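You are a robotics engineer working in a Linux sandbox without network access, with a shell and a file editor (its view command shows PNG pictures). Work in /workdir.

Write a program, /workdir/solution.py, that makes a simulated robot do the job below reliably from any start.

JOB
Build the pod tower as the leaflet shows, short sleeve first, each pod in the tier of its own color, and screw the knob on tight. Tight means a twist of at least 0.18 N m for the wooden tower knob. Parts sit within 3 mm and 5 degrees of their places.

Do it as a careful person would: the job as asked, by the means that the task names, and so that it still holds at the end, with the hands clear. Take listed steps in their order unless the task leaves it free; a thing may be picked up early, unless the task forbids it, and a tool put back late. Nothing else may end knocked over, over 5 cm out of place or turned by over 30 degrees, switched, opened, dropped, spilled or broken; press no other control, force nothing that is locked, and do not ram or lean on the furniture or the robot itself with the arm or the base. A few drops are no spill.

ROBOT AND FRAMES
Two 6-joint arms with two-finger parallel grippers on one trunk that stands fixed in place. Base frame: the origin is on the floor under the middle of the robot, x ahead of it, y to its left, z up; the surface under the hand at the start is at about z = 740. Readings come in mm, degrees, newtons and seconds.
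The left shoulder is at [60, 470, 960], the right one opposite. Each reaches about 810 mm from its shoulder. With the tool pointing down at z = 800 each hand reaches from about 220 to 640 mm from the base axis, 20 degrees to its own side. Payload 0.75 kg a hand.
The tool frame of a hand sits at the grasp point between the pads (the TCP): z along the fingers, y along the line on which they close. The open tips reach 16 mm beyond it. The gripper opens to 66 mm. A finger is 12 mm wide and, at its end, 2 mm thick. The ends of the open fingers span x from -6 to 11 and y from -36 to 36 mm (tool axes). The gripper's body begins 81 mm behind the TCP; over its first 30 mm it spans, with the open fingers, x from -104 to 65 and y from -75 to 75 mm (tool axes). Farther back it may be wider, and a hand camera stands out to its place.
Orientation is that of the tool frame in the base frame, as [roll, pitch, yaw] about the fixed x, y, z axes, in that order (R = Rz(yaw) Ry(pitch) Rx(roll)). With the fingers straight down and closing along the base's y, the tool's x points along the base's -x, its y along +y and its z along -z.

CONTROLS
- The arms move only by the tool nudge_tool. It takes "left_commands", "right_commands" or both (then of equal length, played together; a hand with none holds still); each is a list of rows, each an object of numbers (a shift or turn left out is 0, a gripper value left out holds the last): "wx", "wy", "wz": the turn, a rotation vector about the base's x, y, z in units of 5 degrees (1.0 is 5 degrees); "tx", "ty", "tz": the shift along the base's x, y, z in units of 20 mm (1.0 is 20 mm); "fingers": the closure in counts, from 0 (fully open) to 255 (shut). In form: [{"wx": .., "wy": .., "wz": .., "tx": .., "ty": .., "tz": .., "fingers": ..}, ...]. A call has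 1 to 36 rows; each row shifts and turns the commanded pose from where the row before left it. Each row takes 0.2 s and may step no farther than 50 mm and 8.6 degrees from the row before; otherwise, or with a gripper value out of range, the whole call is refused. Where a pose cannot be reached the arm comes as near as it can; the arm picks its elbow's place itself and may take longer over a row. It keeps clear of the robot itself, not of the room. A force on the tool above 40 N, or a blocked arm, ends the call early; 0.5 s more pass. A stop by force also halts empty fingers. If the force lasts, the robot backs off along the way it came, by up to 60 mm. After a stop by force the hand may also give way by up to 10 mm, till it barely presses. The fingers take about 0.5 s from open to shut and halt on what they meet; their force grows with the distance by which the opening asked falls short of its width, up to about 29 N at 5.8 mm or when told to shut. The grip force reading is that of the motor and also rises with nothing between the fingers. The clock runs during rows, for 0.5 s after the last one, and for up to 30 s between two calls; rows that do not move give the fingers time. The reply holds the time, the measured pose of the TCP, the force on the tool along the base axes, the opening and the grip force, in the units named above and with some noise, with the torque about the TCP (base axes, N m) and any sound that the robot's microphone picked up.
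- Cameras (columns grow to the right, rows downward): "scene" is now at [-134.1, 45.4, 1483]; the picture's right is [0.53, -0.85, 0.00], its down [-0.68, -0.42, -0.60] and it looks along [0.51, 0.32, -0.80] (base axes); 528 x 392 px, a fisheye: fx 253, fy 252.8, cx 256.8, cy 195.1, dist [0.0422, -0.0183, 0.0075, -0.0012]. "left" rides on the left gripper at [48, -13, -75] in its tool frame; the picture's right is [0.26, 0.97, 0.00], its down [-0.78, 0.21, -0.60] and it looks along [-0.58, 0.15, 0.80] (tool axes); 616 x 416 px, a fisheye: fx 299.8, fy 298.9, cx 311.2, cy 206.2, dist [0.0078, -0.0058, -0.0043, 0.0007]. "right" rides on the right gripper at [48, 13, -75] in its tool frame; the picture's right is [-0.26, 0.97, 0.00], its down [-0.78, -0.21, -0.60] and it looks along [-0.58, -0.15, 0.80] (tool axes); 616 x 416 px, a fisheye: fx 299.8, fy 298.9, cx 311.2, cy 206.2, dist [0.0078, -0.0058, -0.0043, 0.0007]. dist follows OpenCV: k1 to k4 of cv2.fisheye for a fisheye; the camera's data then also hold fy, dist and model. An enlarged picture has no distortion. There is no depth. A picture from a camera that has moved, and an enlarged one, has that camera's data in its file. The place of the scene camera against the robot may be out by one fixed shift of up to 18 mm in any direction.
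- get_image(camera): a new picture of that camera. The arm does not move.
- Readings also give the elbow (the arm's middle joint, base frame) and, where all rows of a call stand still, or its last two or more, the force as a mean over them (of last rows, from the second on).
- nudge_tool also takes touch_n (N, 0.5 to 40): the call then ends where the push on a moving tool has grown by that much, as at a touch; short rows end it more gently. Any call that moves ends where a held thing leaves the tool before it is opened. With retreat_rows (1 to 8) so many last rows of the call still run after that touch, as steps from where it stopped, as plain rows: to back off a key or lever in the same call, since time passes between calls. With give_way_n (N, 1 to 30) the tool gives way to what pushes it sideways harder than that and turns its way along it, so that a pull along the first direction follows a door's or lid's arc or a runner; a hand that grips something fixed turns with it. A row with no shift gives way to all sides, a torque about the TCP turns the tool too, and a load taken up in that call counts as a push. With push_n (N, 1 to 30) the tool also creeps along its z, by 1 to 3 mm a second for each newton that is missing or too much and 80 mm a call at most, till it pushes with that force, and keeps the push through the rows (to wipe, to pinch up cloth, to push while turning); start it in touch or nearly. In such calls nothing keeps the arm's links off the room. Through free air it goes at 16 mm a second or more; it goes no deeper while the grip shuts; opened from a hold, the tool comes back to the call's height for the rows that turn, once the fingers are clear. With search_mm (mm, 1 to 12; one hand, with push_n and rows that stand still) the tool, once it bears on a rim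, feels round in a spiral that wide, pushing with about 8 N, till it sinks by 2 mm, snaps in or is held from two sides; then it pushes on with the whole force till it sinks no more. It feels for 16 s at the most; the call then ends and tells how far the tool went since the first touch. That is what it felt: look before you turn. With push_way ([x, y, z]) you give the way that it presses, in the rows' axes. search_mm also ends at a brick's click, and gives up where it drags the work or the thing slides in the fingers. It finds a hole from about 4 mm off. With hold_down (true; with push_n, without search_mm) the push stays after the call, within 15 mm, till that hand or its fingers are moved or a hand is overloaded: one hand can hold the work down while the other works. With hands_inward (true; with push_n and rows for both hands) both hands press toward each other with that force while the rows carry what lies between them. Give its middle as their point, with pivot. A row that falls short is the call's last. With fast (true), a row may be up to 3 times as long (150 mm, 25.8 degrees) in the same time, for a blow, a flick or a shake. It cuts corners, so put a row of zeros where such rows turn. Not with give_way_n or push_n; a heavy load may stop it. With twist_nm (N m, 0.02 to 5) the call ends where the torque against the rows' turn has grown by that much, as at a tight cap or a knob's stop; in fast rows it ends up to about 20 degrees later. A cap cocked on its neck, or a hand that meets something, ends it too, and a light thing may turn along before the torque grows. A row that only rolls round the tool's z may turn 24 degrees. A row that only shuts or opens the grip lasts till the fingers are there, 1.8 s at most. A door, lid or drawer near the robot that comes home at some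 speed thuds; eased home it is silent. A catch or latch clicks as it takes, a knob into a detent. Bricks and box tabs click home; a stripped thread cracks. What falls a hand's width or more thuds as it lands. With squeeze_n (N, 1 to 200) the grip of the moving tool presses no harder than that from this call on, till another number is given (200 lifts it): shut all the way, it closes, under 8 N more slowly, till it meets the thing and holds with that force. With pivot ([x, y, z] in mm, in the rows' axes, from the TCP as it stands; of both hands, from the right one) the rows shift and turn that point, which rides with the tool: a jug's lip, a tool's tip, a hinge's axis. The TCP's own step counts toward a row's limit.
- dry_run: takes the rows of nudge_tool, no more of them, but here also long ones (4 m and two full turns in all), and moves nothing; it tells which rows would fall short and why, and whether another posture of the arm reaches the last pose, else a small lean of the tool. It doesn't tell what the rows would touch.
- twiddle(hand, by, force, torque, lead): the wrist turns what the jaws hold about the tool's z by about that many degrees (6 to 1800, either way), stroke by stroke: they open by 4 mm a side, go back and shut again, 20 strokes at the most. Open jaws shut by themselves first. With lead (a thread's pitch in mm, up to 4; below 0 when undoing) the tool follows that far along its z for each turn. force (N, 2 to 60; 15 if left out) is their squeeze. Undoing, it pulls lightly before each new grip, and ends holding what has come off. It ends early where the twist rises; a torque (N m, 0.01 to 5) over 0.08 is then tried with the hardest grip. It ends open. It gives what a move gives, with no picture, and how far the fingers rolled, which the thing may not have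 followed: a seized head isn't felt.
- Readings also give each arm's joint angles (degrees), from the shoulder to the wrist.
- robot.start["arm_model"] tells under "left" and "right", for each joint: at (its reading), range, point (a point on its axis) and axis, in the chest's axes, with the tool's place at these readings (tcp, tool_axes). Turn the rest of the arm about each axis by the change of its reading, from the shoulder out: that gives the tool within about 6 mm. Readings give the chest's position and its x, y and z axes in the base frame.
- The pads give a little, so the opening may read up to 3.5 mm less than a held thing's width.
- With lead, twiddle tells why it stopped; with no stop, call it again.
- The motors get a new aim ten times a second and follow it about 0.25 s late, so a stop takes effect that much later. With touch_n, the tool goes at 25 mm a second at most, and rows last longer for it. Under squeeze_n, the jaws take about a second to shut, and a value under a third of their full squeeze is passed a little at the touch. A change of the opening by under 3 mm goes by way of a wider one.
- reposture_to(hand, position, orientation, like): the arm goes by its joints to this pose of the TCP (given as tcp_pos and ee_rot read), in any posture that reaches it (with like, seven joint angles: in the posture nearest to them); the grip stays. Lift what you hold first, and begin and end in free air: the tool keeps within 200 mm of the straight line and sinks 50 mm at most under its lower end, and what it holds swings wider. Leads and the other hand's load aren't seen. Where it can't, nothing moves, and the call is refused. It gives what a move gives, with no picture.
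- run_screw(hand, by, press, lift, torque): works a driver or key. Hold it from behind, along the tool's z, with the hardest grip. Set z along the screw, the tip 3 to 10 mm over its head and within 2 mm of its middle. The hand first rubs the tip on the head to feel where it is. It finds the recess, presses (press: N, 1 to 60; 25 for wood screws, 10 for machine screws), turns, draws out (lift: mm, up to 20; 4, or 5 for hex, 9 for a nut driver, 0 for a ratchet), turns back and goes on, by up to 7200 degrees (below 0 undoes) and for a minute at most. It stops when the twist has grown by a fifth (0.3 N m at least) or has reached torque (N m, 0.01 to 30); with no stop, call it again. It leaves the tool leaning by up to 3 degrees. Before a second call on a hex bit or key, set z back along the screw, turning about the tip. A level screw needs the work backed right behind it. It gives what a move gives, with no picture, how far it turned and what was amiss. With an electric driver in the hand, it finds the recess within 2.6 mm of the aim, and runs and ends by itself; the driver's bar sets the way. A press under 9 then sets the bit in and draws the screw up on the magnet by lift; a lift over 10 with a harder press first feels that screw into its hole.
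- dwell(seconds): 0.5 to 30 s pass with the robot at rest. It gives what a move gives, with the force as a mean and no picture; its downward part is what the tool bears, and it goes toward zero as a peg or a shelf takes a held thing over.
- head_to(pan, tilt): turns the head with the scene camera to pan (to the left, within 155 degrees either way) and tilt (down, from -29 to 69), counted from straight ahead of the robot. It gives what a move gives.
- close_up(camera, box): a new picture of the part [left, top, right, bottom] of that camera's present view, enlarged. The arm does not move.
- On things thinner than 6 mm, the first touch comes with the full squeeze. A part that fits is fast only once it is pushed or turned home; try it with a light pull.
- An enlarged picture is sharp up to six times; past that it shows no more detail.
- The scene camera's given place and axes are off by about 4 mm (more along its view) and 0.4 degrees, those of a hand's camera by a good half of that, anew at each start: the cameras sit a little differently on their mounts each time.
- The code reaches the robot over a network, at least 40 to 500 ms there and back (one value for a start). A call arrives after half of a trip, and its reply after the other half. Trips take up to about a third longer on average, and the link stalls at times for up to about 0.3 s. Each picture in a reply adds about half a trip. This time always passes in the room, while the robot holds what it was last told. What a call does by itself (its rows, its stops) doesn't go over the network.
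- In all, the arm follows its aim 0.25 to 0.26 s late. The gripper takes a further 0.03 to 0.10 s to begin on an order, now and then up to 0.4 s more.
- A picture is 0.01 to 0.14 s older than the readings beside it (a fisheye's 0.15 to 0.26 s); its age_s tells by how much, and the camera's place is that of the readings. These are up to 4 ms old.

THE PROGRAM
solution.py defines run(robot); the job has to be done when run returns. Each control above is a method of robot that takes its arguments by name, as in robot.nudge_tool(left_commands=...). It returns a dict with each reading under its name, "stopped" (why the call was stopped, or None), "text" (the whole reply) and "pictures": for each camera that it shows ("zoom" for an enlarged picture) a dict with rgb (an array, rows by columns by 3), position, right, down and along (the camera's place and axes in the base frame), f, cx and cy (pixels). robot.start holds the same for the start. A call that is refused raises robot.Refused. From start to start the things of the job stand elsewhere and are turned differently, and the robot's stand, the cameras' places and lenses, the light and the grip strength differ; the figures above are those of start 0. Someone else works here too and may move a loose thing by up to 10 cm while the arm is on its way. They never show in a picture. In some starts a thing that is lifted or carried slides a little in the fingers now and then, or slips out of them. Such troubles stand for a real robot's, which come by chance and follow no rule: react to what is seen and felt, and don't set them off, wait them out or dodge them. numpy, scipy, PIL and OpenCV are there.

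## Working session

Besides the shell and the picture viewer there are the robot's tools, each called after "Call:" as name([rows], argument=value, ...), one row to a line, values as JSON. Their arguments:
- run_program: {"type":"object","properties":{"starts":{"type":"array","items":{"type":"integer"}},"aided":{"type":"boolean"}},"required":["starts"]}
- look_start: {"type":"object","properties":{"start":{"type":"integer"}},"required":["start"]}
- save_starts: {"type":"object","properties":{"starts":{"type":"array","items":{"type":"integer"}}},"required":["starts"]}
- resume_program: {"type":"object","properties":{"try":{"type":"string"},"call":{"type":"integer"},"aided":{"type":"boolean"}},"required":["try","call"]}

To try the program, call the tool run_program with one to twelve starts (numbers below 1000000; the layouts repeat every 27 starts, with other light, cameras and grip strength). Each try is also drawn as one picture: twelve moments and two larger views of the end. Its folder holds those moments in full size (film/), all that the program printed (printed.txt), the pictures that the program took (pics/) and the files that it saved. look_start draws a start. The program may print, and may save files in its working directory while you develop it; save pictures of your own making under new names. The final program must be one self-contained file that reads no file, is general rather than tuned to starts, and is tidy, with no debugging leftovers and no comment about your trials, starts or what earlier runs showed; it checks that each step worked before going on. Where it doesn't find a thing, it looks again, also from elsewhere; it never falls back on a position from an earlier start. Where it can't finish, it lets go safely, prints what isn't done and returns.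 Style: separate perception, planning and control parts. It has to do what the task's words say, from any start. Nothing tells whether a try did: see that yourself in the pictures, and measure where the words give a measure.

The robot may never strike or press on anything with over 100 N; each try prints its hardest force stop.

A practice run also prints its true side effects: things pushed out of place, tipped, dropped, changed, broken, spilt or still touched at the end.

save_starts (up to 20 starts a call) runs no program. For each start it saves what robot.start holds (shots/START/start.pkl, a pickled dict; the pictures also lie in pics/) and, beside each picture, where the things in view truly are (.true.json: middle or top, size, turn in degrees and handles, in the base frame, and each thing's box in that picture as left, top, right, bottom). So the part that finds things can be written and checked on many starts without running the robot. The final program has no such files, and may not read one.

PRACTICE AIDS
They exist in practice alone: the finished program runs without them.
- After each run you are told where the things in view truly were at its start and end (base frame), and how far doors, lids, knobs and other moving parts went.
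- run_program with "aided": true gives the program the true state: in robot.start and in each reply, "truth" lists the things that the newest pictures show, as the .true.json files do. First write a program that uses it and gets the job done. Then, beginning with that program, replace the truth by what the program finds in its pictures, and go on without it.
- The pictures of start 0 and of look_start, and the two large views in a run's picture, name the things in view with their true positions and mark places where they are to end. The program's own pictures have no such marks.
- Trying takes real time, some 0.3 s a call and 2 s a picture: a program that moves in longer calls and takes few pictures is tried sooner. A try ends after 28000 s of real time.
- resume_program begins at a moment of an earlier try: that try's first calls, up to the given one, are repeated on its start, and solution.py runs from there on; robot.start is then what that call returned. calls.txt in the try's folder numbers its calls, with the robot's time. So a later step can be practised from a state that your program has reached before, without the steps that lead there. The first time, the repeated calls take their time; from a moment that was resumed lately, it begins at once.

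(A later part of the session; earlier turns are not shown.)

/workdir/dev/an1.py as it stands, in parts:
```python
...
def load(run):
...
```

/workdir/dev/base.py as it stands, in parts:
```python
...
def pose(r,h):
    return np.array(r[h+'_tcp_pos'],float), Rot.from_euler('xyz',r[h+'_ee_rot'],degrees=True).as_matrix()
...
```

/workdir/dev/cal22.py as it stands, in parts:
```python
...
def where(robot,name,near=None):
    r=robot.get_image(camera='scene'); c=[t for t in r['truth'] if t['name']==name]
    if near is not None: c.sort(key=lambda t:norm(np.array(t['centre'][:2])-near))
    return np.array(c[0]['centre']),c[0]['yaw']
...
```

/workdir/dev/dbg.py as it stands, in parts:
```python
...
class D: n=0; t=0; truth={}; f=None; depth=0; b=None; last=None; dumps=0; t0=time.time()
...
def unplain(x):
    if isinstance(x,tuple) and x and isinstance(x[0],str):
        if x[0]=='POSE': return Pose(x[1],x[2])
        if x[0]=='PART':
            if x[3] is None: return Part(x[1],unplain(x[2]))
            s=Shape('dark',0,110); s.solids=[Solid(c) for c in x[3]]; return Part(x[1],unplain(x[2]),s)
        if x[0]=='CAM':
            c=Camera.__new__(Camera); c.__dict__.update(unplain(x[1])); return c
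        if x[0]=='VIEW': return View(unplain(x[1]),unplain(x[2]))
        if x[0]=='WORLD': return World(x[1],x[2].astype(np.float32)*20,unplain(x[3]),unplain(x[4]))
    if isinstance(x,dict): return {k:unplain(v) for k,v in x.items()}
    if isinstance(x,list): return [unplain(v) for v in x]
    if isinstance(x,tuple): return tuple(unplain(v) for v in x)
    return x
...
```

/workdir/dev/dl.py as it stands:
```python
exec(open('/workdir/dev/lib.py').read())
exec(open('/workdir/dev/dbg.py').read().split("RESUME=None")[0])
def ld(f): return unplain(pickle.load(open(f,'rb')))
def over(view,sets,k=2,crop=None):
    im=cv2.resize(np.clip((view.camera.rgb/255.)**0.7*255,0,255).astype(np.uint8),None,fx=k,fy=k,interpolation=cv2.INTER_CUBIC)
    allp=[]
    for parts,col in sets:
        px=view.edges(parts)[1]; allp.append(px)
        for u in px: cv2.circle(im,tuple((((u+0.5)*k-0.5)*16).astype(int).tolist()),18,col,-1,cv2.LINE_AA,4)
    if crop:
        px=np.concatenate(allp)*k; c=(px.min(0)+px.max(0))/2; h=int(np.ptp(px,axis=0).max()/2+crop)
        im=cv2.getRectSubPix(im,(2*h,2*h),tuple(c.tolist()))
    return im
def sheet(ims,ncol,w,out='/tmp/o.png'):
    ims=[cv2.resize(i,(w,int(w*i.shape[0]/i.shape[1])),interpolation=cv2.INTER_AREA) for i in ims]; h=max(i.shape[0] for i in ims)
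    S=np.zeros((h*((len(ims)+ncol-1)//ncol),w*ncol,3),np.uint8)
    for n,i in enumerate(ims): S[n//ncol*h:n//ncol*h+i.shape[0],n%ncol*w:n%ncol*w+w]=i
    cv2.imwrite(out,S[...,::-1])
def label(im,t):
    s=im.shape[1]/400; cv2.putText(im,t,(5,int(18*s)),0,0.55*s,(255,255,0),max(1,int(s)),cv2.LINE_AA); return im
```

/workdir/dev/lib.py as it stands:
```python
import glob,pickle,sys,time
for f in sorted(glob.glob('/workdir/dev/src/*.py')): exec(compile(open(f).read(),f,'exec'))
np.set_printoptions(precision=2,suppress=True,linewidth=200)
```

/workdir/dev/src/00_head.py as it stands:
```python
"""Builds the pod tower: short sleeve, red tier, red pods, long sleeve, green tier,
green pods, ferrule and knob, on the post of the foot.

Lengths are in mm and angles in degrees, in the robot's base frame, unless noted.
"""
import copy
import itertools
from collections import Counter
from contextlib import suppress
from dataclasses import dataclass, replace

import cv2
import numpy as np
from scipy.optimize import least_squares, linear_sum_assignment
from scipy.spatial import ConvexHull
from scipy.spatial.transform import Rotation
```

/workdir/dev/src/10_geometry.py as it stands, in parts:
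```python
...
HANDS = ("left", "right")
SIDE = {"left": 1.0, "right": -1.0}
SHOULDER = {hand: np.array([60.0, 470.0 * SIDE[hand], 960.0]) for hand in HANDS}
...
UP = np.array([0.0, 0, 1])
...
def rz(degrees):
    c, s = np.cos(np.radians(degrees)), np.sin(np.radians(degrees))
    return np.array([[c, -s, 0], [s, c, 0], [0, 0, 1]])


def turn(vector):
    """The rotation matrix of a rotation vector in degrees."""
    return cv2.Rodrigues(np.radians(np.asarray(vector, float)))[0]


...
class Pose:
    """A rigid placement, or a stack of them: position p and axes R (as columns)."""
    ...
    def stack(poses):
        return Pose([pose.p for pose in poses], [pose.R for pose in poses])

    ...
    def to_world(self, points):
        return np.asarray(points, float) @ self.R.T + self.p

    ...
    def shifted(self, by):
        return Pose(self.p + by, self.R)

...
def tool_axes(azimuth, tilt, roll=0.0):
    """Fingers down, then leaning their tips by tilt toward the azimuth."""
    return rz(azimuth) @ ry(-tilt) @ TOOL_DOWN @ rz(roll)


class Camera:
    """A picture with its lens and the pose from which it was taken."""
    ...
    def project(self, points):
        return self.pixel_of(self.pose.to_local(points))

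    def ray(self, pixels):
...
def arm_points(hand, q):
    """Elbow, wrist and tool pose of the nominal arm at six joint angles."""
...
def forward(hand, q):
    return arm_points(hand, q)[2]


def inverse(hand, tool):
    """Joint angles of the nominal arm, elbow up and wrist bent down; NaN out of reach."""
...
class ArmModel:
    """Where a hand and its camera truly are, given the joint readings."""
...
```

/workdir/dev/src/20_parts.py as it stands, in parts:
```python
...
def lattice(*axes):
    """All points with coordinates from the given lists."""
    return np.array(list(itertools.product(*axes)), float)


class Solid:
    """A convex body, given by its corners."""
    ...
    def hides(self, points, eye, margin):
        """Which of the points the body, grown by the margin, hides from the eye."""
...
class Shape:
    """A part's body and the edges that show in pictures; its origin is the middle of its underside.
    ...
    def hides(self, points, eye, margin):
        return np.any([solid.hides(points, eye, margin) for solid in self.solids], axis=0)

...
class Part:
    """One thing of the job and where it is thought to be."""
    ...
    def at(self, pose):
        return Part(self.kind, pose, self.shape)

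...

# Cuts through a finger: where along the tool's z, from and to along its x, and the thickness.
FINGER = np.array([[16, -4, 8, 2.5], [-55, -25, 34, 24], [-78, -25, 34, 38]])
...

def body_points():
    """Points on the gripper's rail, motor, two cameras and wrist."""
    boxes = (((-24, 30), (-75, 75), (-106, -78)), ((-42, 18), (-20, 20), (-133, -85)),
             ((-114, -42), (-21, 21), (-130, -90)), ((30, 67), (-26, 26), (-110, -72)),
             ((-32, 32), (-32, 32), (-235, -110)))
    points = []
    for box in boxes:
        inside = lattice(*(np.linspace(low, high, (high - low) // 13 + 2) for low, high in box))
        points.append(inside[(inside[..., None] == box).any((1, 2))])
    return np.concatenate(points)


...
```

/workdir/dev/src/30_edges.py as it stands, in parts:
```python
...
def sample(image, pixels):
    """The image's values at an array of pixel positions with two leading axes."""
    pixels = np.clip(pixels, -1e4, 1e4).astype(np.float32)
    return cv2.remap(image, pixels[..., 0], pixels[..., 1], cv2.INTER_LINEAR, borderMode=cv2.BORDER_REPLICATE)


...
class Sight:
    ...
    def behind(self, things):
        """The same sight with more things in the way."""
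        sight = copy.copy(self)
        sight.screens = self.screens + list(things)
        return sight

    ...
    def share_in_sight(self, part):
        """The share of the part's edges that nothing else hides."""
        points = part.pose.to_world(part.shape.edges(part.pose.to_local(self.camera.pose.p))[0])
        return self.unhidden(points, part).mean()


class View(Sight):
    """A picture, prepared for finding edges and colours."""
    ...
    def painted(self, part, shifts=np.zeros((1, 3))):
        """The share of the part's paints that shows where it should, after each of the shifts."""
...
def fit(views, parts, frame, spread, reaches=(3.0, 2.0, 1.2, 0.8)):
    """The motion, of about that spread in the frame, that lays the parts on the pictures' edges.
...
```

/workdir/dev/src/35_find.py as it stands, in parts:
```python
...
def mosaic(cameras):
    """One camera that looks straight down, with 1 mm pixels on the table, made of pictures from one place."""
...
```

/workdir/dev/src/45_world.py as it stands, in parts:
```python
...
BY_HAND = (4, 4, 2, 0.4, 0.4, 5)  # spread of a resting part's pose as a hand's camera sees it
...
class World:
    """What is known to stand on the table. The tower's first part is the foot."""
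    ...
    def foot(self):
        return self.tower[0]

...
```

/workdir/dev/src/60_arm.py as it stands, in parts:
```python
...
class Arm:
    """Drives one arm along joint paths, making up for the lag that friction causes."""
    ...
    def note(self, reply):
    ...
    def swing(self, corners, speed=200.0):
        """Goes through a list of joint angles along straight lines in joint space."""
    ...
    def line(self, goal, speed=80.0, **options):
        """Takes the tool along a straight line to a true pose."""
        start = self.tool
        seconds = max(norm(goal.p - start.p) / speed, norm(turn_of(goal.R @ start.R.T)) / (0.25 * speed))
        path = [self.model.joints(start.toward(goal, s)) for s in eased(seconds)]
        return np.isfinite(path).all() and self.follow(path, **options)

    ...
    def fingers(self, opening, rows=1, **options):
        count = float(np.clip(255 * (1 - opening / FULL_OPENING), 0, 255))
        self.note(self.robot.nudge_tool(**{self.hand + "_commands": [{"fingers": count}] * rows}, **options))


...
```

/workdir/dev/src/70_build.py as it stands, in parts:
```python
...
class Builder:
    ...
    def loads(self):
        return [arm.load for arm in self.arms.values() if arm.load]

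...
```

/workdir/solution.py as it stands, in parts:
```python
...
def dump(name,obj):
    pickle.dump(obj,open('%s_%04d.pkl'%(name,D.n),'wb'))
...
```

```bash
cd /workdir && python - <<'EOF'
p='dev/src/20_parts.py'; s=open(p).read()
a=s.index("# Cuts through a finger"); b=s.index("def body_points")
s=s[:a]+'''# Cuts through a finger: where along the tool's z, from and to along its x, from and to out from the opening.
FINGER = np.array([[16, -4, 8, 0.5, 2.5], [-40, -18, 20, 6, 20], [-52, -25, 32, 7.5, 25], [-78, -25, 34, 9, 38]])
PADS = np.array([2.0, 0, 8])  # where in the tool's frame a part is pinched


def fingers_at(tool, opening):
    """The two fingers, as a thing that may hide others."""
    shape = Shape("dark", 0, 110)
    for side in (1, -1):
        cuts = [lattice(cut[1:3], side * (opening / 2 + cut[3:]), cut[:1]) for cut in FINGER]
        shape.solids += [Solid(np.concatenate(cuts[:2])), Solid(np.concatenate(cuts[1:]))]
    return Part("fingers", tool, shape)


def finger_points():
    """Points on the outside of the shut fingers."""
    points = []
    for z in np.arange(16, -79, -5.0):
        x0, x1, inner, outer = (np.interp(-z, -FINGER[:, 0], column) for column in FINGER.T[1:])
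        points.append(lattice(np.linspace(x0, x1, int(x1 - x0) // 8 + 2), (-outer, -inner, inner, outer), [z]))
    return np.concatenate(points)


'''+s[b:]
open(p,'w').write(s)
p='dev/dbg.py'; s=open(p).read()
s=s.replace("""            s=Shape('dark',0,110); s.solids=[Solid(c) for c in x[3]]; return Part(x[1],unplain(x[2]),s)""","""            return fingers_at(unplain(x[2]),2*abs(x[3][0][:,1]).min()-(len(x[3])>2))""")
open(p,'w').write(s)
EOF
cat >> dev/dl.py <<'EOF'
import json,gzip,os
def pic(f):
    d=json.load(open(f[:-4]+'.json')); d['rgb']=cv2.imread(f)[...,::-1].copy(); return d
def state(run,n):
    st=unplain(pickle.loads(gzip.open('/workdir/runs/%s/state_%04d.pkl.gz'%(run,n)).read()))
    st['world']=World(np.unpackbits(st['table'])[:np.prod(st['shape'])].reshape(st['shape'])>0,st['clutter'].astype(np.float32)*20,[Part(*p) for p in st['tower']],[Part(*p) for p in st['loose']])
    ms={}
    for h in HANDS: ms[h]=ArmModel(h); ms[h].__dict__.update(st['models'][h])
    st['models']=ms
    return st
def states(run): return sorted(int(f[-11:-7]) for f in glob.glob('/workdir/runs/%s/state_*'%run))
def scene_at(run,n):
    """the mosaic of the survey that ended with state n"""
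    fs=sorted(glob.glob('/workdir/runs/%s/pics/*_zoom.png'%run),key=lambda f:int(os.path.basename(f).split('_')[0]))
    fs=[f for f in fs if json.load(open(f[:-4]+'.json'))['position'][2]>1400]
    k=states(run).index(n)+1; whole=sorted(glob.glob('/workdir/runs/%s/pics/*_scene.png'%run))[1]
    c=state(run,n)['corr']; cams=[Camera(pic(f)) for f in [whole]+fs[3*k:3*k+3]]
    return View(mosaic([t.at(c@t.told) for t in cams]))
EOF
cat runs/023_start1/pics/080_zoom.json 2>/dev/null | head -c 600; cat > /tmp/a.py <<'EOF'
exec(open('/workdir/dev/dl.py').read())
ims=[]
for f in ['023_start1/part_0183','023_start1/load_0150']:
    a,(r,m),D.truth=ld('/workdir/runs/'+f+'.pkl'); v=a[0]
    im=np.clip((v.camera.rgb/255.)**0.45*255,0,255).astype(np.uint8)
    y,x=np.mgrid[:416:5,:616:5]; px=np.c_[x.ravel(),y.ravel()]; P=v.camera.pose.p+300*v.camera.ray(px)
    for u in px[v.screens[0].hides(P,v.camera.pose.p,0.6)]: im[u[1],u[0]]=(255,255,0)
    ims.append(im[:,100:516])
for run,n in (('023_start2',296),('023_start3',225)):
    st=state(run,n); v=scene_at(run,n); w=st['world']; p=Part('long sleeve',w.foot.pose.shifted(66*UP))
    ims.append(over(v.behind(w.tower),[([p],(255,255,0))],6,300)); ims.append(over(v,[(w.tower,(255,255,0))],4,30))
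sheet(ims,3,600)
EOF
python /tmp/a.py
```

```text
{"position": [462.8, -291.3, 895.7], "right": [0.9999, -0.0127, 0.0061], "down": [-0.0139, -0.7992, 0.6009], "along": [-0.0027, -0.601, -0.7993], "f": 992.0, "cx": 316.2, "cy": 465.8, "age_s": 0.233}
```

View /tmp/o.png

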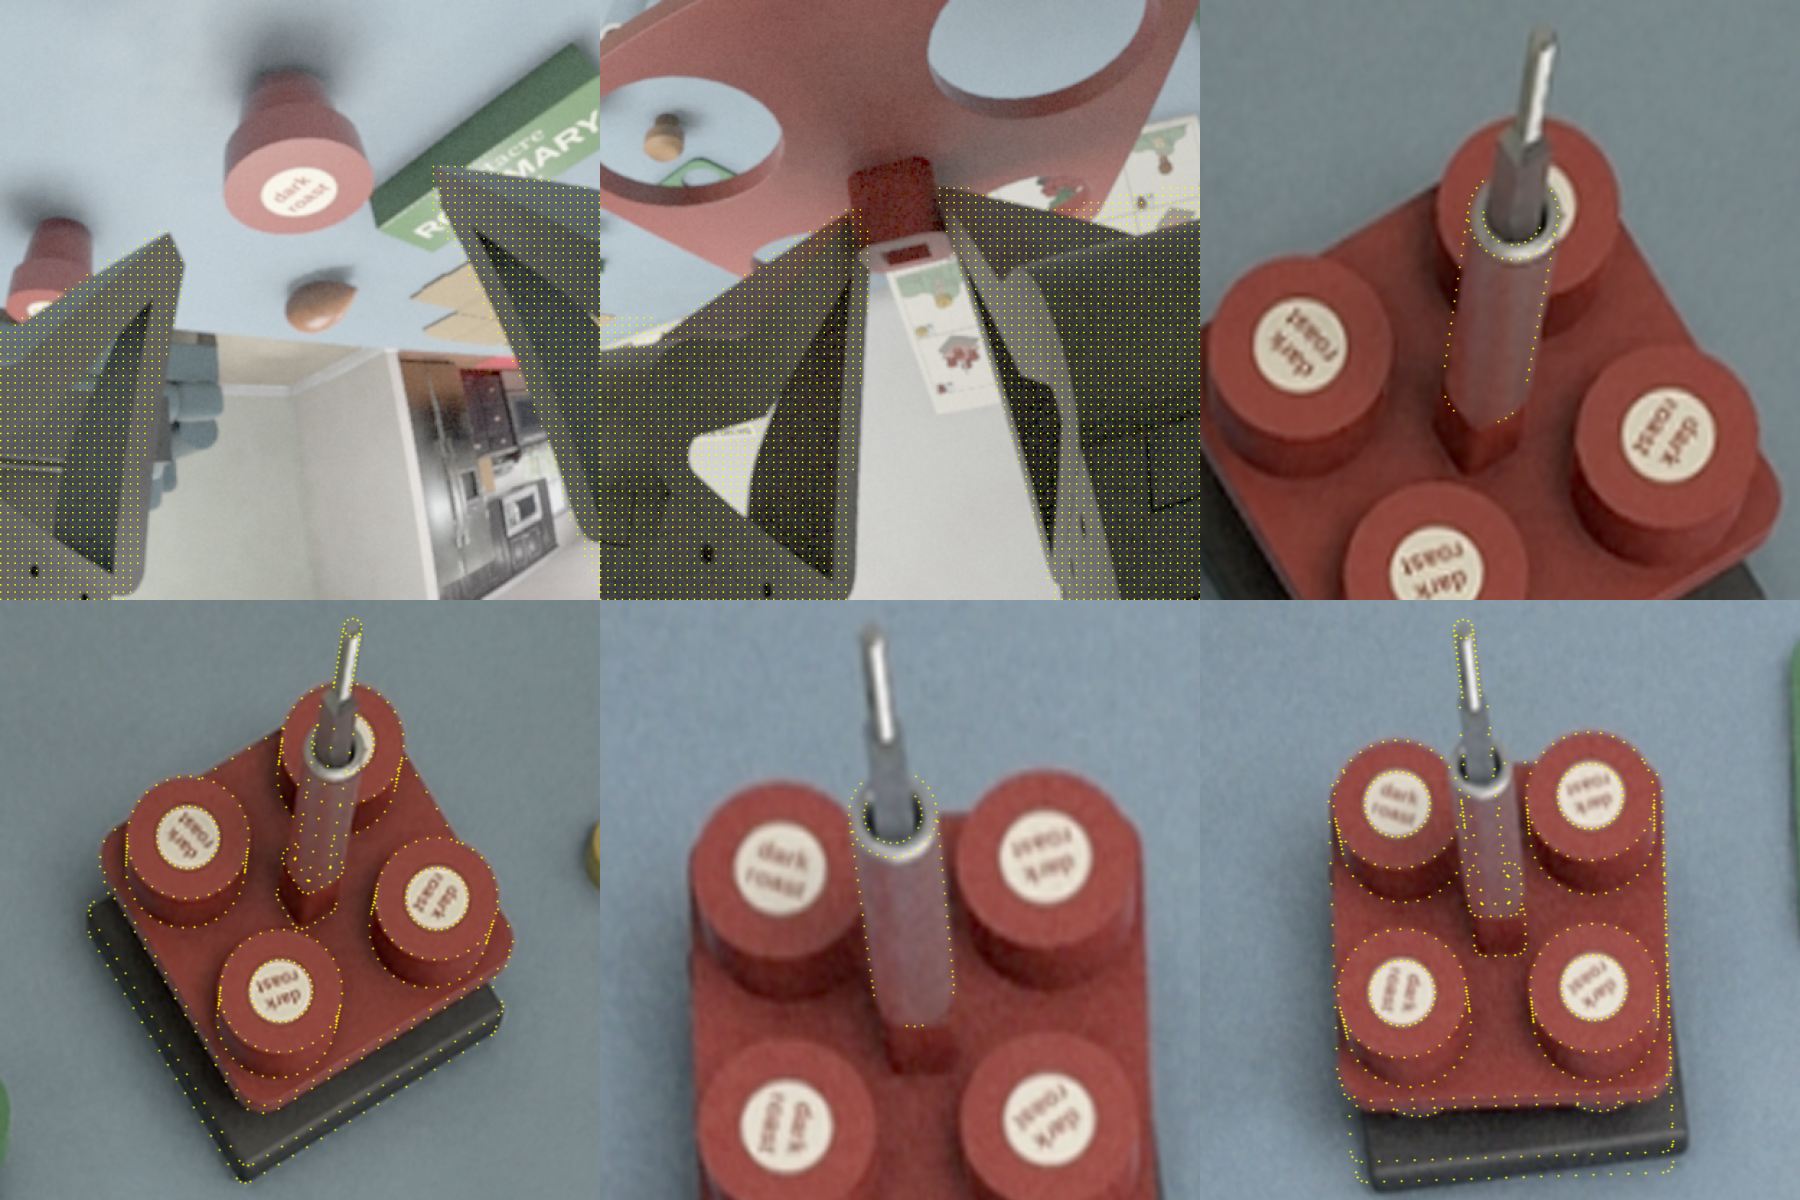

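```bash
cd /workdir && cat > /tmp/a.py <<'EOF'
exec(open('/workdir/dev/dl.py').read())
np.set_printoptions(precision=2)
def levers(hand,q):
    elbow, wrist, tool = arm_points(hand, q); out = rz(-SIDE[hand] * q[0])[:, 0]; h = wrist + 0.4 * (tool.p - wrist)
    return np.array([wrist - SHOULDER[hand], h - elbow, h-wrist]) @ out / 1000
for s in (1,2,3):
    M=pickle.load(open(f'runs/023_start{s}/moves.pkl','rb'))
    for hand in HANDS:
        out=[]
        for j in range(6):
            R=[]
            for n,h,q0,path,aim,slack,q1,contact,load,rest,ok,F,T in M:
                if h!=hand or not ok or contact or len(path)<3: continue
                P=np.r_[[q0],path][:,j]; d=np.diff(P)[-6:]
                if abs(d.sum())<2.0 or abs(d.sum())<0.99*abs(d).sum(): continue
                L=levers(hand,q1)[{1:0,2:1,4:2}.get(j,2)]; sg=np.sign(d.sum())
                R.append([aim[j]-q1[j],1,L,sg,sg*(L-0.35),rest,abs(d[-3:].sum())*sg])
            R=np.array(R); cols=[1,2,3,4] if j in(1,2) else [1,3]
            c=np.linalg.lstsq(R[:,cols],R[:,0],rcond=None)[0]; out.append('%s n%d sd%.2f'%(c,len(R),np.std(R[:,cols]@c-R[:,0])))
        print(s,hand,' | '.join(out))
a,(r,m),D.truth=ld('runs/023_start1/part_0221.pkl'); v=a[0]
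print(fit([v],[r],Pose(r.middle),BY_HAND)[1],v.painted(r),v.share_in_sight(r))
for paint,sp in r.shape.spots.items():
    px=v.camera.project(r.pose.to_world(sp))[None]; print(paint,sample(v.paint(paint),px).round(1)[0], sample(v.tint,px)[0].mean(0), sample(v.light,px)[0].mean()-np.percentile(v.light[::4,::4],60))
EOF
python /tmp/a.py
```

```text
1 left [0.08 0.14] n20 sd0.24 | [ 0.86 -5.05  0.68  1.67] n30 sd0.38 | [ 0.06 -0.67 -0.67 -7.65] n23 sd0.79 | [0.13 0.3 ] n12 sd0.49 | [0.08 0.06] n21 sd0.44 | [0.03 0.2 ] n26 sd0.55
1 right [-0.04  0.19] n35 sd0.22 | [ 0.01 -2.88  0.52  2.36] n55 sd0.31 | [-0.29 -0.05  0.42 -1.43] n37 sd0.54 | [0.1  0.17] n35 sd0.44 | [0.03 0.11] n49 sd0.38 | [-0.02  0.34] n52 sd0.49
2 left [-0.05  0.06] n126 sd0.18 | [ 0.08 -3.45  0.5   3.44] n134 sd0.21 | [-0.07 -1.77 -0.14 -3.19] n122 sd0.42 | [-0.18 -0.01] n31 sd0.72 | [0.06 0.41] n135 sd0.49 | [-0.09  0.48] n128 sd0.50
2 right [-0.03  0.2 ] n26 sd0.19 | [ 0.4  -3.87  0.57  2.31] n43 sd0.38 | [-0.67  0.83  0.4  -2.98] n33 sd0.33 | [0.09 0.25] n22 sd0.23 | [-0.03  0.22] n44 sd0.33 | [-0.04  0.1 ] n37 sd0.51
3 left [-0.03  0.22] n22 sd0.27 | [-0.22 -2.76  0.46  3.38] n29 sd0.23 | [ 0.08 -1.33  0.93  6.81] n22 sd0.44 | [-0.07  0.13] n18 sd0.44 | [-0.03  0.09] n28 sd0.45 | [0.04 0.1 ] n28 sd0.46
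3 right [-0.01  0.23] n15 sd0.19 | [ 0.16 -3.23  0.44  2.36] n28 sd0.29 | [ 1.23 -4.74  0.48  4.3 ] n19 sd0.43 | [0.13 0.3 ] n15 sd0.46 | [ 0.01 -0.01] n24 sd0.45 | [-0.01  0.05] n26 sd0.39
0.9132022318339275 [0.17] 1.0
red [1. 1. 1. 1. 1. 1. 1. 1. 1. 1. 1. 1. 1. 0. 0. 1. 1. 0. 1. 1. 1. 0. 1. 1. 1. 1. 1. 0. 1. 1. 1. 0. 1. 1. 1. 1. 1. 1.] [0.57 0.07] -0.8918867
pale [1.  0.  0.9 0.  0.  0.  0.  0.  0.  0. ] [-0.01 -0.02] -0.04321575
```

```bash
cd /workdir && cat > dev/v9.py <<'EOF'
exec(open('/workdir/dev/dl.py').read())
np.set_printoptions(precision=2)
def levers(hand,q):
    elbow, wrist, tool = arm_points(hand, q); out = rz(-SIDE[hand] * q[0])[:, 0]; h = wrist + 0.4 * (tool.p - wrist)
    return np.array([elbow - SHOULDER[hand], wrist - elbow, h-wrist]) @ out / 1000
PL=np.array([0.1, 0.5, 0.33, 0.07, 0.07, 0.0])
def sag0(hand,q):
    L=levers(hand,q); return np.array([0,-2.6*(L[0]+L[1]),-1.5*(L[1]+L[2]),0,0,0])
DATA={}
for s in (1,2,3):
    M=pickle.load(open(f'runs/023_start{s}/moves.pkl','rb'))
    for hand in HANDS:
        sl=np.zeros(6); C=None; rec=[]; dirs=np.zeros(6)
        for n,h,q0,path,aim,slack,q1,contact,load,rest,ok,F,T in M:
            if h!=hand: continue
            A=forward(h,q0+sag0(h,q0)+sl); B=forward(h,aim)
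            if C is None: C=A
            C=Pose(C.p+B.p-A.p,B.R@A.R.T@C.R)
            if not ok: print('stop',s,hand,n); break
            sl=aim-q1-sag0(h,q1)
            if not contact:
                dr=(abs(q1-q0)>0.12)&((q1-q0)*slack>0); sl=np.where(dr,slack,np.clip(sl,-PL,PL))
            P=np.r_[[q0],path]; d=np.diff(P,axis=0)[-6:]
            dirs=np.where((abs(d.sum(0))>1.5)&(abs(d.sum(0))>0.99*abs(d).sum(0)),np.sign(d.sum(0)),0)
            rec.append((n,C,q1,dirs,contact,load,rest,q0))
        DATA[s,hand]=rec
        rec=[r for r in rec if not r[4]][:150]
        Cs=Pose.stack([r[1] for r in rec]); Q=np.array([r[2] for r in rec]); S=np.array([r[3] for r in rec]); L=np.array([levers(hand,q) for q in Q])
        t1=L[:,0]+0.7*L[:,1]+0.5*L[:,2]; t2=L[:,1]+0.7*L[:,2]
        def feats(j):
            o=np.ones(len(Q)); sg=S[:,j]
            return np.stack({1:[t1,sg,sg*t1],2:[t2,sg,sg*t2],4:[L[:,2],sg]}.get(j,[sg]),1)
        def res(x,show=False):
            E=inverse(hand,Pose(Cs.p+x[:3],turn(x[3:6])@Cs.R))-Q; out=[]; txt=[]
            for j in range(6):
                k=(S[:,j]!=0)&np.isfinite(E[:,j]); F=feats(j)[k]; c=np.linalg.lstsq(F,E[k,j],rcond=None)[0]; r=F@c-E[k,j]; out.append(r); txt.append('%s sd%.2f'%(c,r.std()))
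            if show: print(s,hand,x.round(1),' | '.join(txt))
            return np.concatenate(out)
        res(least_squares(res,np.zeros(6),loss='soft_l1',f_scale=0.2).x,True)
EOF
python dev/v9.py
```

```text
1 left [-0.5 -0.6 -1.8  0.2 -0.1  0.1] [0.17] sd0.22 | [-3.1   0.25  1.48] sd0.21 | [-1.61  0.04  0.81] sd0.37 | [0.33] sd0.39 | [0.22 0.01] sd0.39 | [0.05] sd0.48
1 right [-1.5 -0.2 -4.1 -0.3  0.4  0. ] [0.18] sd0.24 | [-2.65  0.34  1.21] sd0.26 | [-0.89  0.24  0.89] sd0.41 | [0.25] sd0.32 | [-8.13  0.12] sd0.39 | [0.25] sd0.34
2 left [ 1.4 -1.4  0.1  0.  -0.6 -0. ] [0.02] sd0.25 | [-2.97 -0.08  2.36] sd0.24 | [-3.17 -0.3   2.29] sd0.35 | [0.15] sd0.54 | [-6.66 -0.02] sd0.24 | [0.2] sd0.35
2 right [-1.4  0.1 -4.2 -0.2  0.4 -0.2] [0.28] sd0.24 | [-2.72  0.32  1.37] sd0.23 | [-0.47  0.09  1.34] sd0.37 | [0.34] sd0.26 | [-2.7   0.13] sd0.41 | [0.2] sd0.36
3 left [-1.1 -0.9 -3.9  0.2  0.3  0.3] [0.28] sd0.43 | [-2.74  0.53  1.  ] sd0.36 | [-0.65 -1.17  5.91] sd0.48 | [0.16] sd0.88 | [-8.44  0.  ] sd0.60 | [0.26] sd0.70
3 right [ 0.9 -0.1 -3.  -0.3  0.1  0.1] [0.13] sd0.21 | [-2.64  0.02  2.08] sd0.21 | [-2.42  0.62  0.29] sd0.29 | [0.15] sd0.37 | [8.02 0.13] sd0.34 | [0.07] sd0.34
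```

```bash
cd /workdir && cat > /tmp/a.py <<'EOF'
exec(open('/workdir/dev/dl.py').read())
np.set_printoptions(precision=2,sign=' ',floatmode='fixed')
for s,lo,hi in ((2,265,276),(1,259,268)):
  M=pickle.load(open(f'runs/023_start{s}/moves.pkl','rb'))
  for n,h,q0,path,aim,slack,q1,contact,load,rest,ok,F,T in M:
    if lo<n<hi: print(n,len(path),'want',path[-1]-q0,'got',q1-q0,'miss',(forward(h,q1).p-forward(h,path[-1]).p))
import collections
for s in (1,2,3):
  M=pickle.load(open(f'runs/023_start{s}/moves.pkl','rb')); 
  for j in range(6):
    R=np.array([[path[-1][j]-q0[j],q1[j]-q0[j],np.sign(M[i-1][6][j]-M[i-1][2][j])] for i,(n,h,q0,path,aim,slack,q1,contact,load,rest,ok,F,T) in enumerate(M) if len(path)<3 and not contact and M[i-1][1]==h])
    t=[]
    for same in (1,-1):
      for a,b in ((0,.04),(.04,.12),(.12,.3),(.3,2)):
        k=(abs(R[:,0])>=a)&(abs(R[:,0])<b)&(np.sign(R[:,0])*R[:,2]==same); e=(R[k,1]-R[k,0])*np.sign(R[k,0])
        t.append('%5.2f+-%.2f(%2d)'%(e.mean(),e.std(),k.sum()) if k.sum() else ' '*15)
    if s==2 or j in(1,2): print(s,j,' '.join(t[:4]),'|',' '.join(t[4:]))
EOF
python /tmp/a.py
```

```text
266 2 want [ 0.20 -0.07  1.34 -0.32 -1.43  0.05] got [ 0.43 -0.00  0.89 -0.33 -1.08  0.11] miss [-1.96 -1.56  1.72]
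267 2 want [-0.19 -0.04  1.16  0.10 -1.12 -0.21] got [-0.09  0.02  1.13 -0.09 -1.24 -0.18] miss [-0.19 -0.67 -0.17]
268 1 want [-0.07 -0.13  0.50  0.04 -0.36 -0.08] got [-0.03 -0.10  0.63  0.02 -0.33 -0.02] miss [-0.60  0.26 -1.37]
269 1 want [-0.05  0.12 -0.49  0.03  0.37 -0.06] got [-0.24  0.07 -0.13  0.37  0.05 -0.23] miss [ 0.88  0.76 -1.39]
270 1 want [ 0.10  0.01 -0.27 -0.13  0.22  0.12] got [-0.04  0.03 -0.12  0.13 -0.11 -0.10] miss [ 0.91 -0.05 -0.67]
271 1 want [ 0.11 -0.16  0.16 -0.17 -0.02  0.15] got [ 0.32  0.12 -0.34 -0.44  0.84  0.41] miss [-1.82  0.08 -0.95]
272 1 want [-0.06  0.00 -0.11 -0.08 -0.17 -0.06] got [-0.07 -0.09 -0.56 -0.05 -0.25 -0.13] miss [ 0.84 -1.42  4.30]
273 1 want [-0.02 -0.42  1.59  0.01 -1.17 -0.01] got [-0.07 -0.00  1.76  0.03 -1.26 -0.04] miss [ 0.22  0.53 -5.64]
274 2 want [ 0.03  0.02 -1.13 -0.01  1.11  0.03] got [-0.02  0.04 -0.79  0.02  0.65 -0.05] miss [ 0.60 -0.00 -1.79]
275 1 want [ 0.05 -0.09 -0.17 -0.03  0.26  0.06] got [-0.01 -0.01 -0.10  0.01  0.20 -0.02] miss [ 0.44  0.33 -1.38]
260 28 want [-10.37 -10.44  19.93  29.26 -23.85 -24.44] got [ -9.73  -9.76  19.36  28.51 -24.11 -23.99] miss [ 0.30  3.76 -2.71]
261 1 want [ 0.08  0.20  0.18  0.78 -0.54 -0.24] got [-0.01 -0.04  0.40  0.89 -0.58 -0.47] miss [-0.32 -0.83  0.82]
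262 1 want [ 0.13  0.28  0.08  0.09 -0.37 -0.08] got [ 0.19  0.21 -0.04  0.17 -0.45 -0.08] miss [ 0.24  0.92  1.42]
263 1 want [-0.06 -0.00  0.29  0.13 -0.20 -0.21] got [ 0.00  0.11  0.03  0.12  0.02 -0.03] miss [-0.03  0.85  0.52]
264 1 want [-0.10 -0.05  0.17  0.06 -0.06 -0.17] got [-0.04 -0.00  0.23  0.13 -0.08 -0.03] miss [-0.56  0.30 -0.58]
265 1 want [-0.10  0.00 -0.12 -0.02  0.15 -0.03] got [-0.22 -0.03  0.06  0.01 -0.02 -0.21] miss [ 0.51 -0.90 -0.68]
266 1 want [ 0.11 -0.03 -0.10 -0.07  0.06  0.18] got [-0.01 -0.01 -0.05 -0.02  0.06  0.03] miss [ 0.46 -0.64 -0.38]
267 1 want [ 0.11 -0.02 -0.05 -0.05  0.01  0.16] got [ 0.16 -0.06  0.04  0.07 -0.09  0.11] miss [-0.46  0.36  0.02]
1 1  0.01+-0.03( 2) -0.01+-0.00( 1) -0.09+-0.06( 2) -0.00+-0.13(15) | -0.08+-0.04( 3) -0.07+-0.04( 3) -0.15+-0.07( 3) -0.29+-0.03( 2)
1 2                 -0.11+-0.01( 2)  0.01+-0.12( 7) -0.07+-0.22(11) |  0.07+-0.00( 1)  0.04+-0.10( 3) -0.11+-0.13( 6)  0.03+-0.00( 1)
2 0  0.02+-0.03( 3)  0.03+-0.09( 5)  0.00+-0.08( 6)  0.07+-0.04( 5) | -0.01+-0.03( 5) -0.01+-0.10( 9)  0.16+-0.18( 4)                
2 1  0.00+-0.09( 5)  0.00+-0.17( 3) -0.11+-0.00( 1) -0.04+-0.16(11) | -0.03+-0.05( 6) -0.07+-0.01( 4) -0.17+-0.09( 6) -0.30+-0.54( 2)
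2 2                  0.45+-0.00( 1)  0.06+-0.24( 3) -0.04+-0.23(20) | -0.52+-0.00( 1)                 -0.17+-0.27( 4) -0.11+-0.27( 8)
2 3  0.10+-0.17( 3) -0.04+-0.02( 4)  0.01+-0.15(12) -0.10+-0.05( 3) | -0.01+-0.03( 7) -0.10+-0.06( 5) -0.04+-0.22( 3)  0.01+-0.00( 1)
2 4 -0.86+-0.00( 1) -0.00+-0.00( 1)  0.03+-0.22( 5) -0.04+-0.22(19) |  0.08+-0.00( 1) -0.10+-0.04( 2) -0.04+-0.18( 4) -0.30+-0.14( 4)
2 5 -0.00+-0.03( 2)  0.00+-0.13( 6)  0.01+-0.19( 8)  0.01+-0.17( 6) | -0.08+-0.00( 1) -0.02+-0.09( 9) -0.02+-0.17( 4) -0.05+-0.00( 1)
3 1                 -0.15+-0.00( 1) -0.06+-0.09( 3) -0.00+-0.16(11) | -0.05+-0.00( 1) -0.10+-0.03( 6) -0.20+-0.05( 4) -0.37+-0.00( 1)
3 2  0.10+-0.00( 1)  0.03+-0.12( 3) -0.04+-0.12( 6) -0.01+-0.19( 8) |  0.08+-0.00( 1)                 -0.13+-0.00( 1) -0.19+-0.43( 7)
```

```bash
cd /workdir && cat dev/src/00_head.py dev/src/10_geometry.py dev/src/20_parts.py dev/src/50_plan.py dev/src/60_arm.py > solution.py && cat >> solution.py <<'EOF'
import pickle
def run(robot):
    a=Arm(robot,'left'); L=[]
    def go(tag,rows,**o):
        a.note(robot.nudge_tool(left_commands=rows,**o)); L.append((tag,a.reply['t'],a.q,a.tool.p,a.tool.R,a.reply['left_ft_force']))
    a.swing([inverse('left',Pose([400,100,1000],tool_axes(-50,20)))])
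    for i in range(25): go('zero',[{'tx':0.0}])
    for i in range(40): go('down1',[{'tz':-0.05}])
    for i in range(30): go('down.2',[{'tz':-0.01}])
    for i in range(12): go('dwell',[{'tx':0.0}]*5)
    for i in range(12): go('down1x3',[{'tz':-0.05}]*3)
    for i in range(20): go('touch',[{'tz':-0.05}],touch_n=20)
    pickle.dump(L,open('L.pkl','wb'))
EOF
```

```text
(no output)
```

Call:
run_program(starts=[2])

```text
start 2: the program ran to its end; ended at 165 s after 140 calls; force stops 0; side effects: none; picture: runs/024_start2/film.png
truly, at the start (base frame, mm): pod tower foot middle [458.0, 22.0, 824.0], turned -146.0 degrees; short spacer sleeve middle [496.0, -113.0, 754.0], turned -164.0 degrees; red tower tier middle [584.0, 225.0, 752.0], turned 5.0 degrees; dark roast pod middle [367.0, 366.0, 762.0], turned -7.0 degrees; dark roast pod middle [316.0, -254.0, 762.0], turned 172.0 degrees; dark roast pod middle [514.0, -409.0, 762.0], turned -95.0 degrees; dark roast pod middle [467.0, 274.0, 762.0], turned -34.0 degrees; long spacer sleeve middle [406.0, 218.0, 767.0], turned -104.0 degrees; green tower tier middle [667.0, -253.0, 752.0], turned 0.0 degrees; decaf pod middle [427.0, -373.0, 762.0], turned -152.0 degrees; decaf pod middle [625.0, 18.0, 762.0], turned -45.0 degrees; decaf pod middle [310.0, 53.0, 762.0], turned 155.0 degrees; decaf pod middle [550.0, -275.0, 762.0], turned 170.0 degrees; brass ferrule middle [393.0, -111.0, 746.0], turned 57.0 degrees; wooden tower knob middle [596.0, -92.0, 757.0], turned -157.0 degrees; whole shallot middle [372.0, -501.0, 755.0], turned -20.0 degrees
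truly, at the end (base frame, mm): pod tower foot middle [458.0, 22.0, 824.0], turned -146.0 degrees; short spacer sleeve middle [496.0, -113.0, 754.0], turned -164.0 degrees; red tower tier middle [584.0, 225.0, 752.0], turned 5.0 degrees; dark roast pod middle [367.0, 366.0, 762.0], turned -7.0 degrees; dark roast pod middle [316.0, -254.0, 762.0], turned 172.0 degrees; dark roast pod middle [514.0, -409.0, 762.0], turned -95.0 degrees; dark roast pod middle [467.0, 274.0, 762.0], turned -34.0 degrees; long spacer sleeve middle [406.0, 218.0, 767.0], turned -104.0 degrees; green tower tier middle [667.0, -253.0, 752.0], turned 0.0 degrees; decaf pod middle [427.0, -373.0, 762.0], turned -152.0 degrees; decaf pod middle [625.0, 18.0, 762.0], turned -45.0 degrees; decaf pod middle [310.0, 53.0, 762.0], turned 155.0 degrees; decaf pod middle [550.0, -275.0, 762.0], turned 170.0 degrees; brass ferrule middle [393.0, -111.0, 746.0], turned 57.0 degrees; wooden tower knob middle [596.0, -92.0, 757.0], turned -157.0 degrees; leaflet middle [832.0, 45.0, 873.0], turned -96.0 degrees
```

```bash
cd /workdir && python - <<'EOF'
import pickle,numpy as np,cv2
from scipy.spatial.transform import Rotation
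L=pickle.load(open('runs/024_start2/L.pkl','rb'))
P=np.array([l[3] for l in L]); Q=np.array([l[2] for l in L]); tags=[l[0] for l in L]
cmd=np.cumsum([{'zero':0,'down1':1,'down.2':.2,'dwell':0,'down1x3':3,'touch':1}[t] for t in tags])
E=P-P[0]; E[:,2]+=cmd
W=np.array([Rotation.from_matrix(l[4]@L[0][4].T).as_rotvec(degrees=True) for l in L])
im=np.full((900,1420,3),255,np.uint8)
for A,y0,k in ((E,250,30),(W,700,200)):
  for g in range(-6,7): cv2.line(im,(0,y0+30*g),(1420,y0+30*g),(220,220,220))
  for j,c in enumerate([(0,0,255),(0,160,0),(255,0,0)]):
    cv2.polylines(im,[np.c_[np.arange(len(A))*10+10,y0-k*A[:,j]].astype(np.int32)],False,c,1,cv2.LINE_AA)
for i in range(len(L)):
    if i==0 or tags[i]!=tags[i-1]: cv2.line(im,(i*10+5,0),(i*10+5,900),(0,0,0)); cv2.putText(im,tags[i],(i*10+8,20),0,.6,(0,0,0))
cv2.imwrite('/tmp/o.png',im); print(L[0][1],L[-1][1])
EOF
```

```text
4.4 164.9
```

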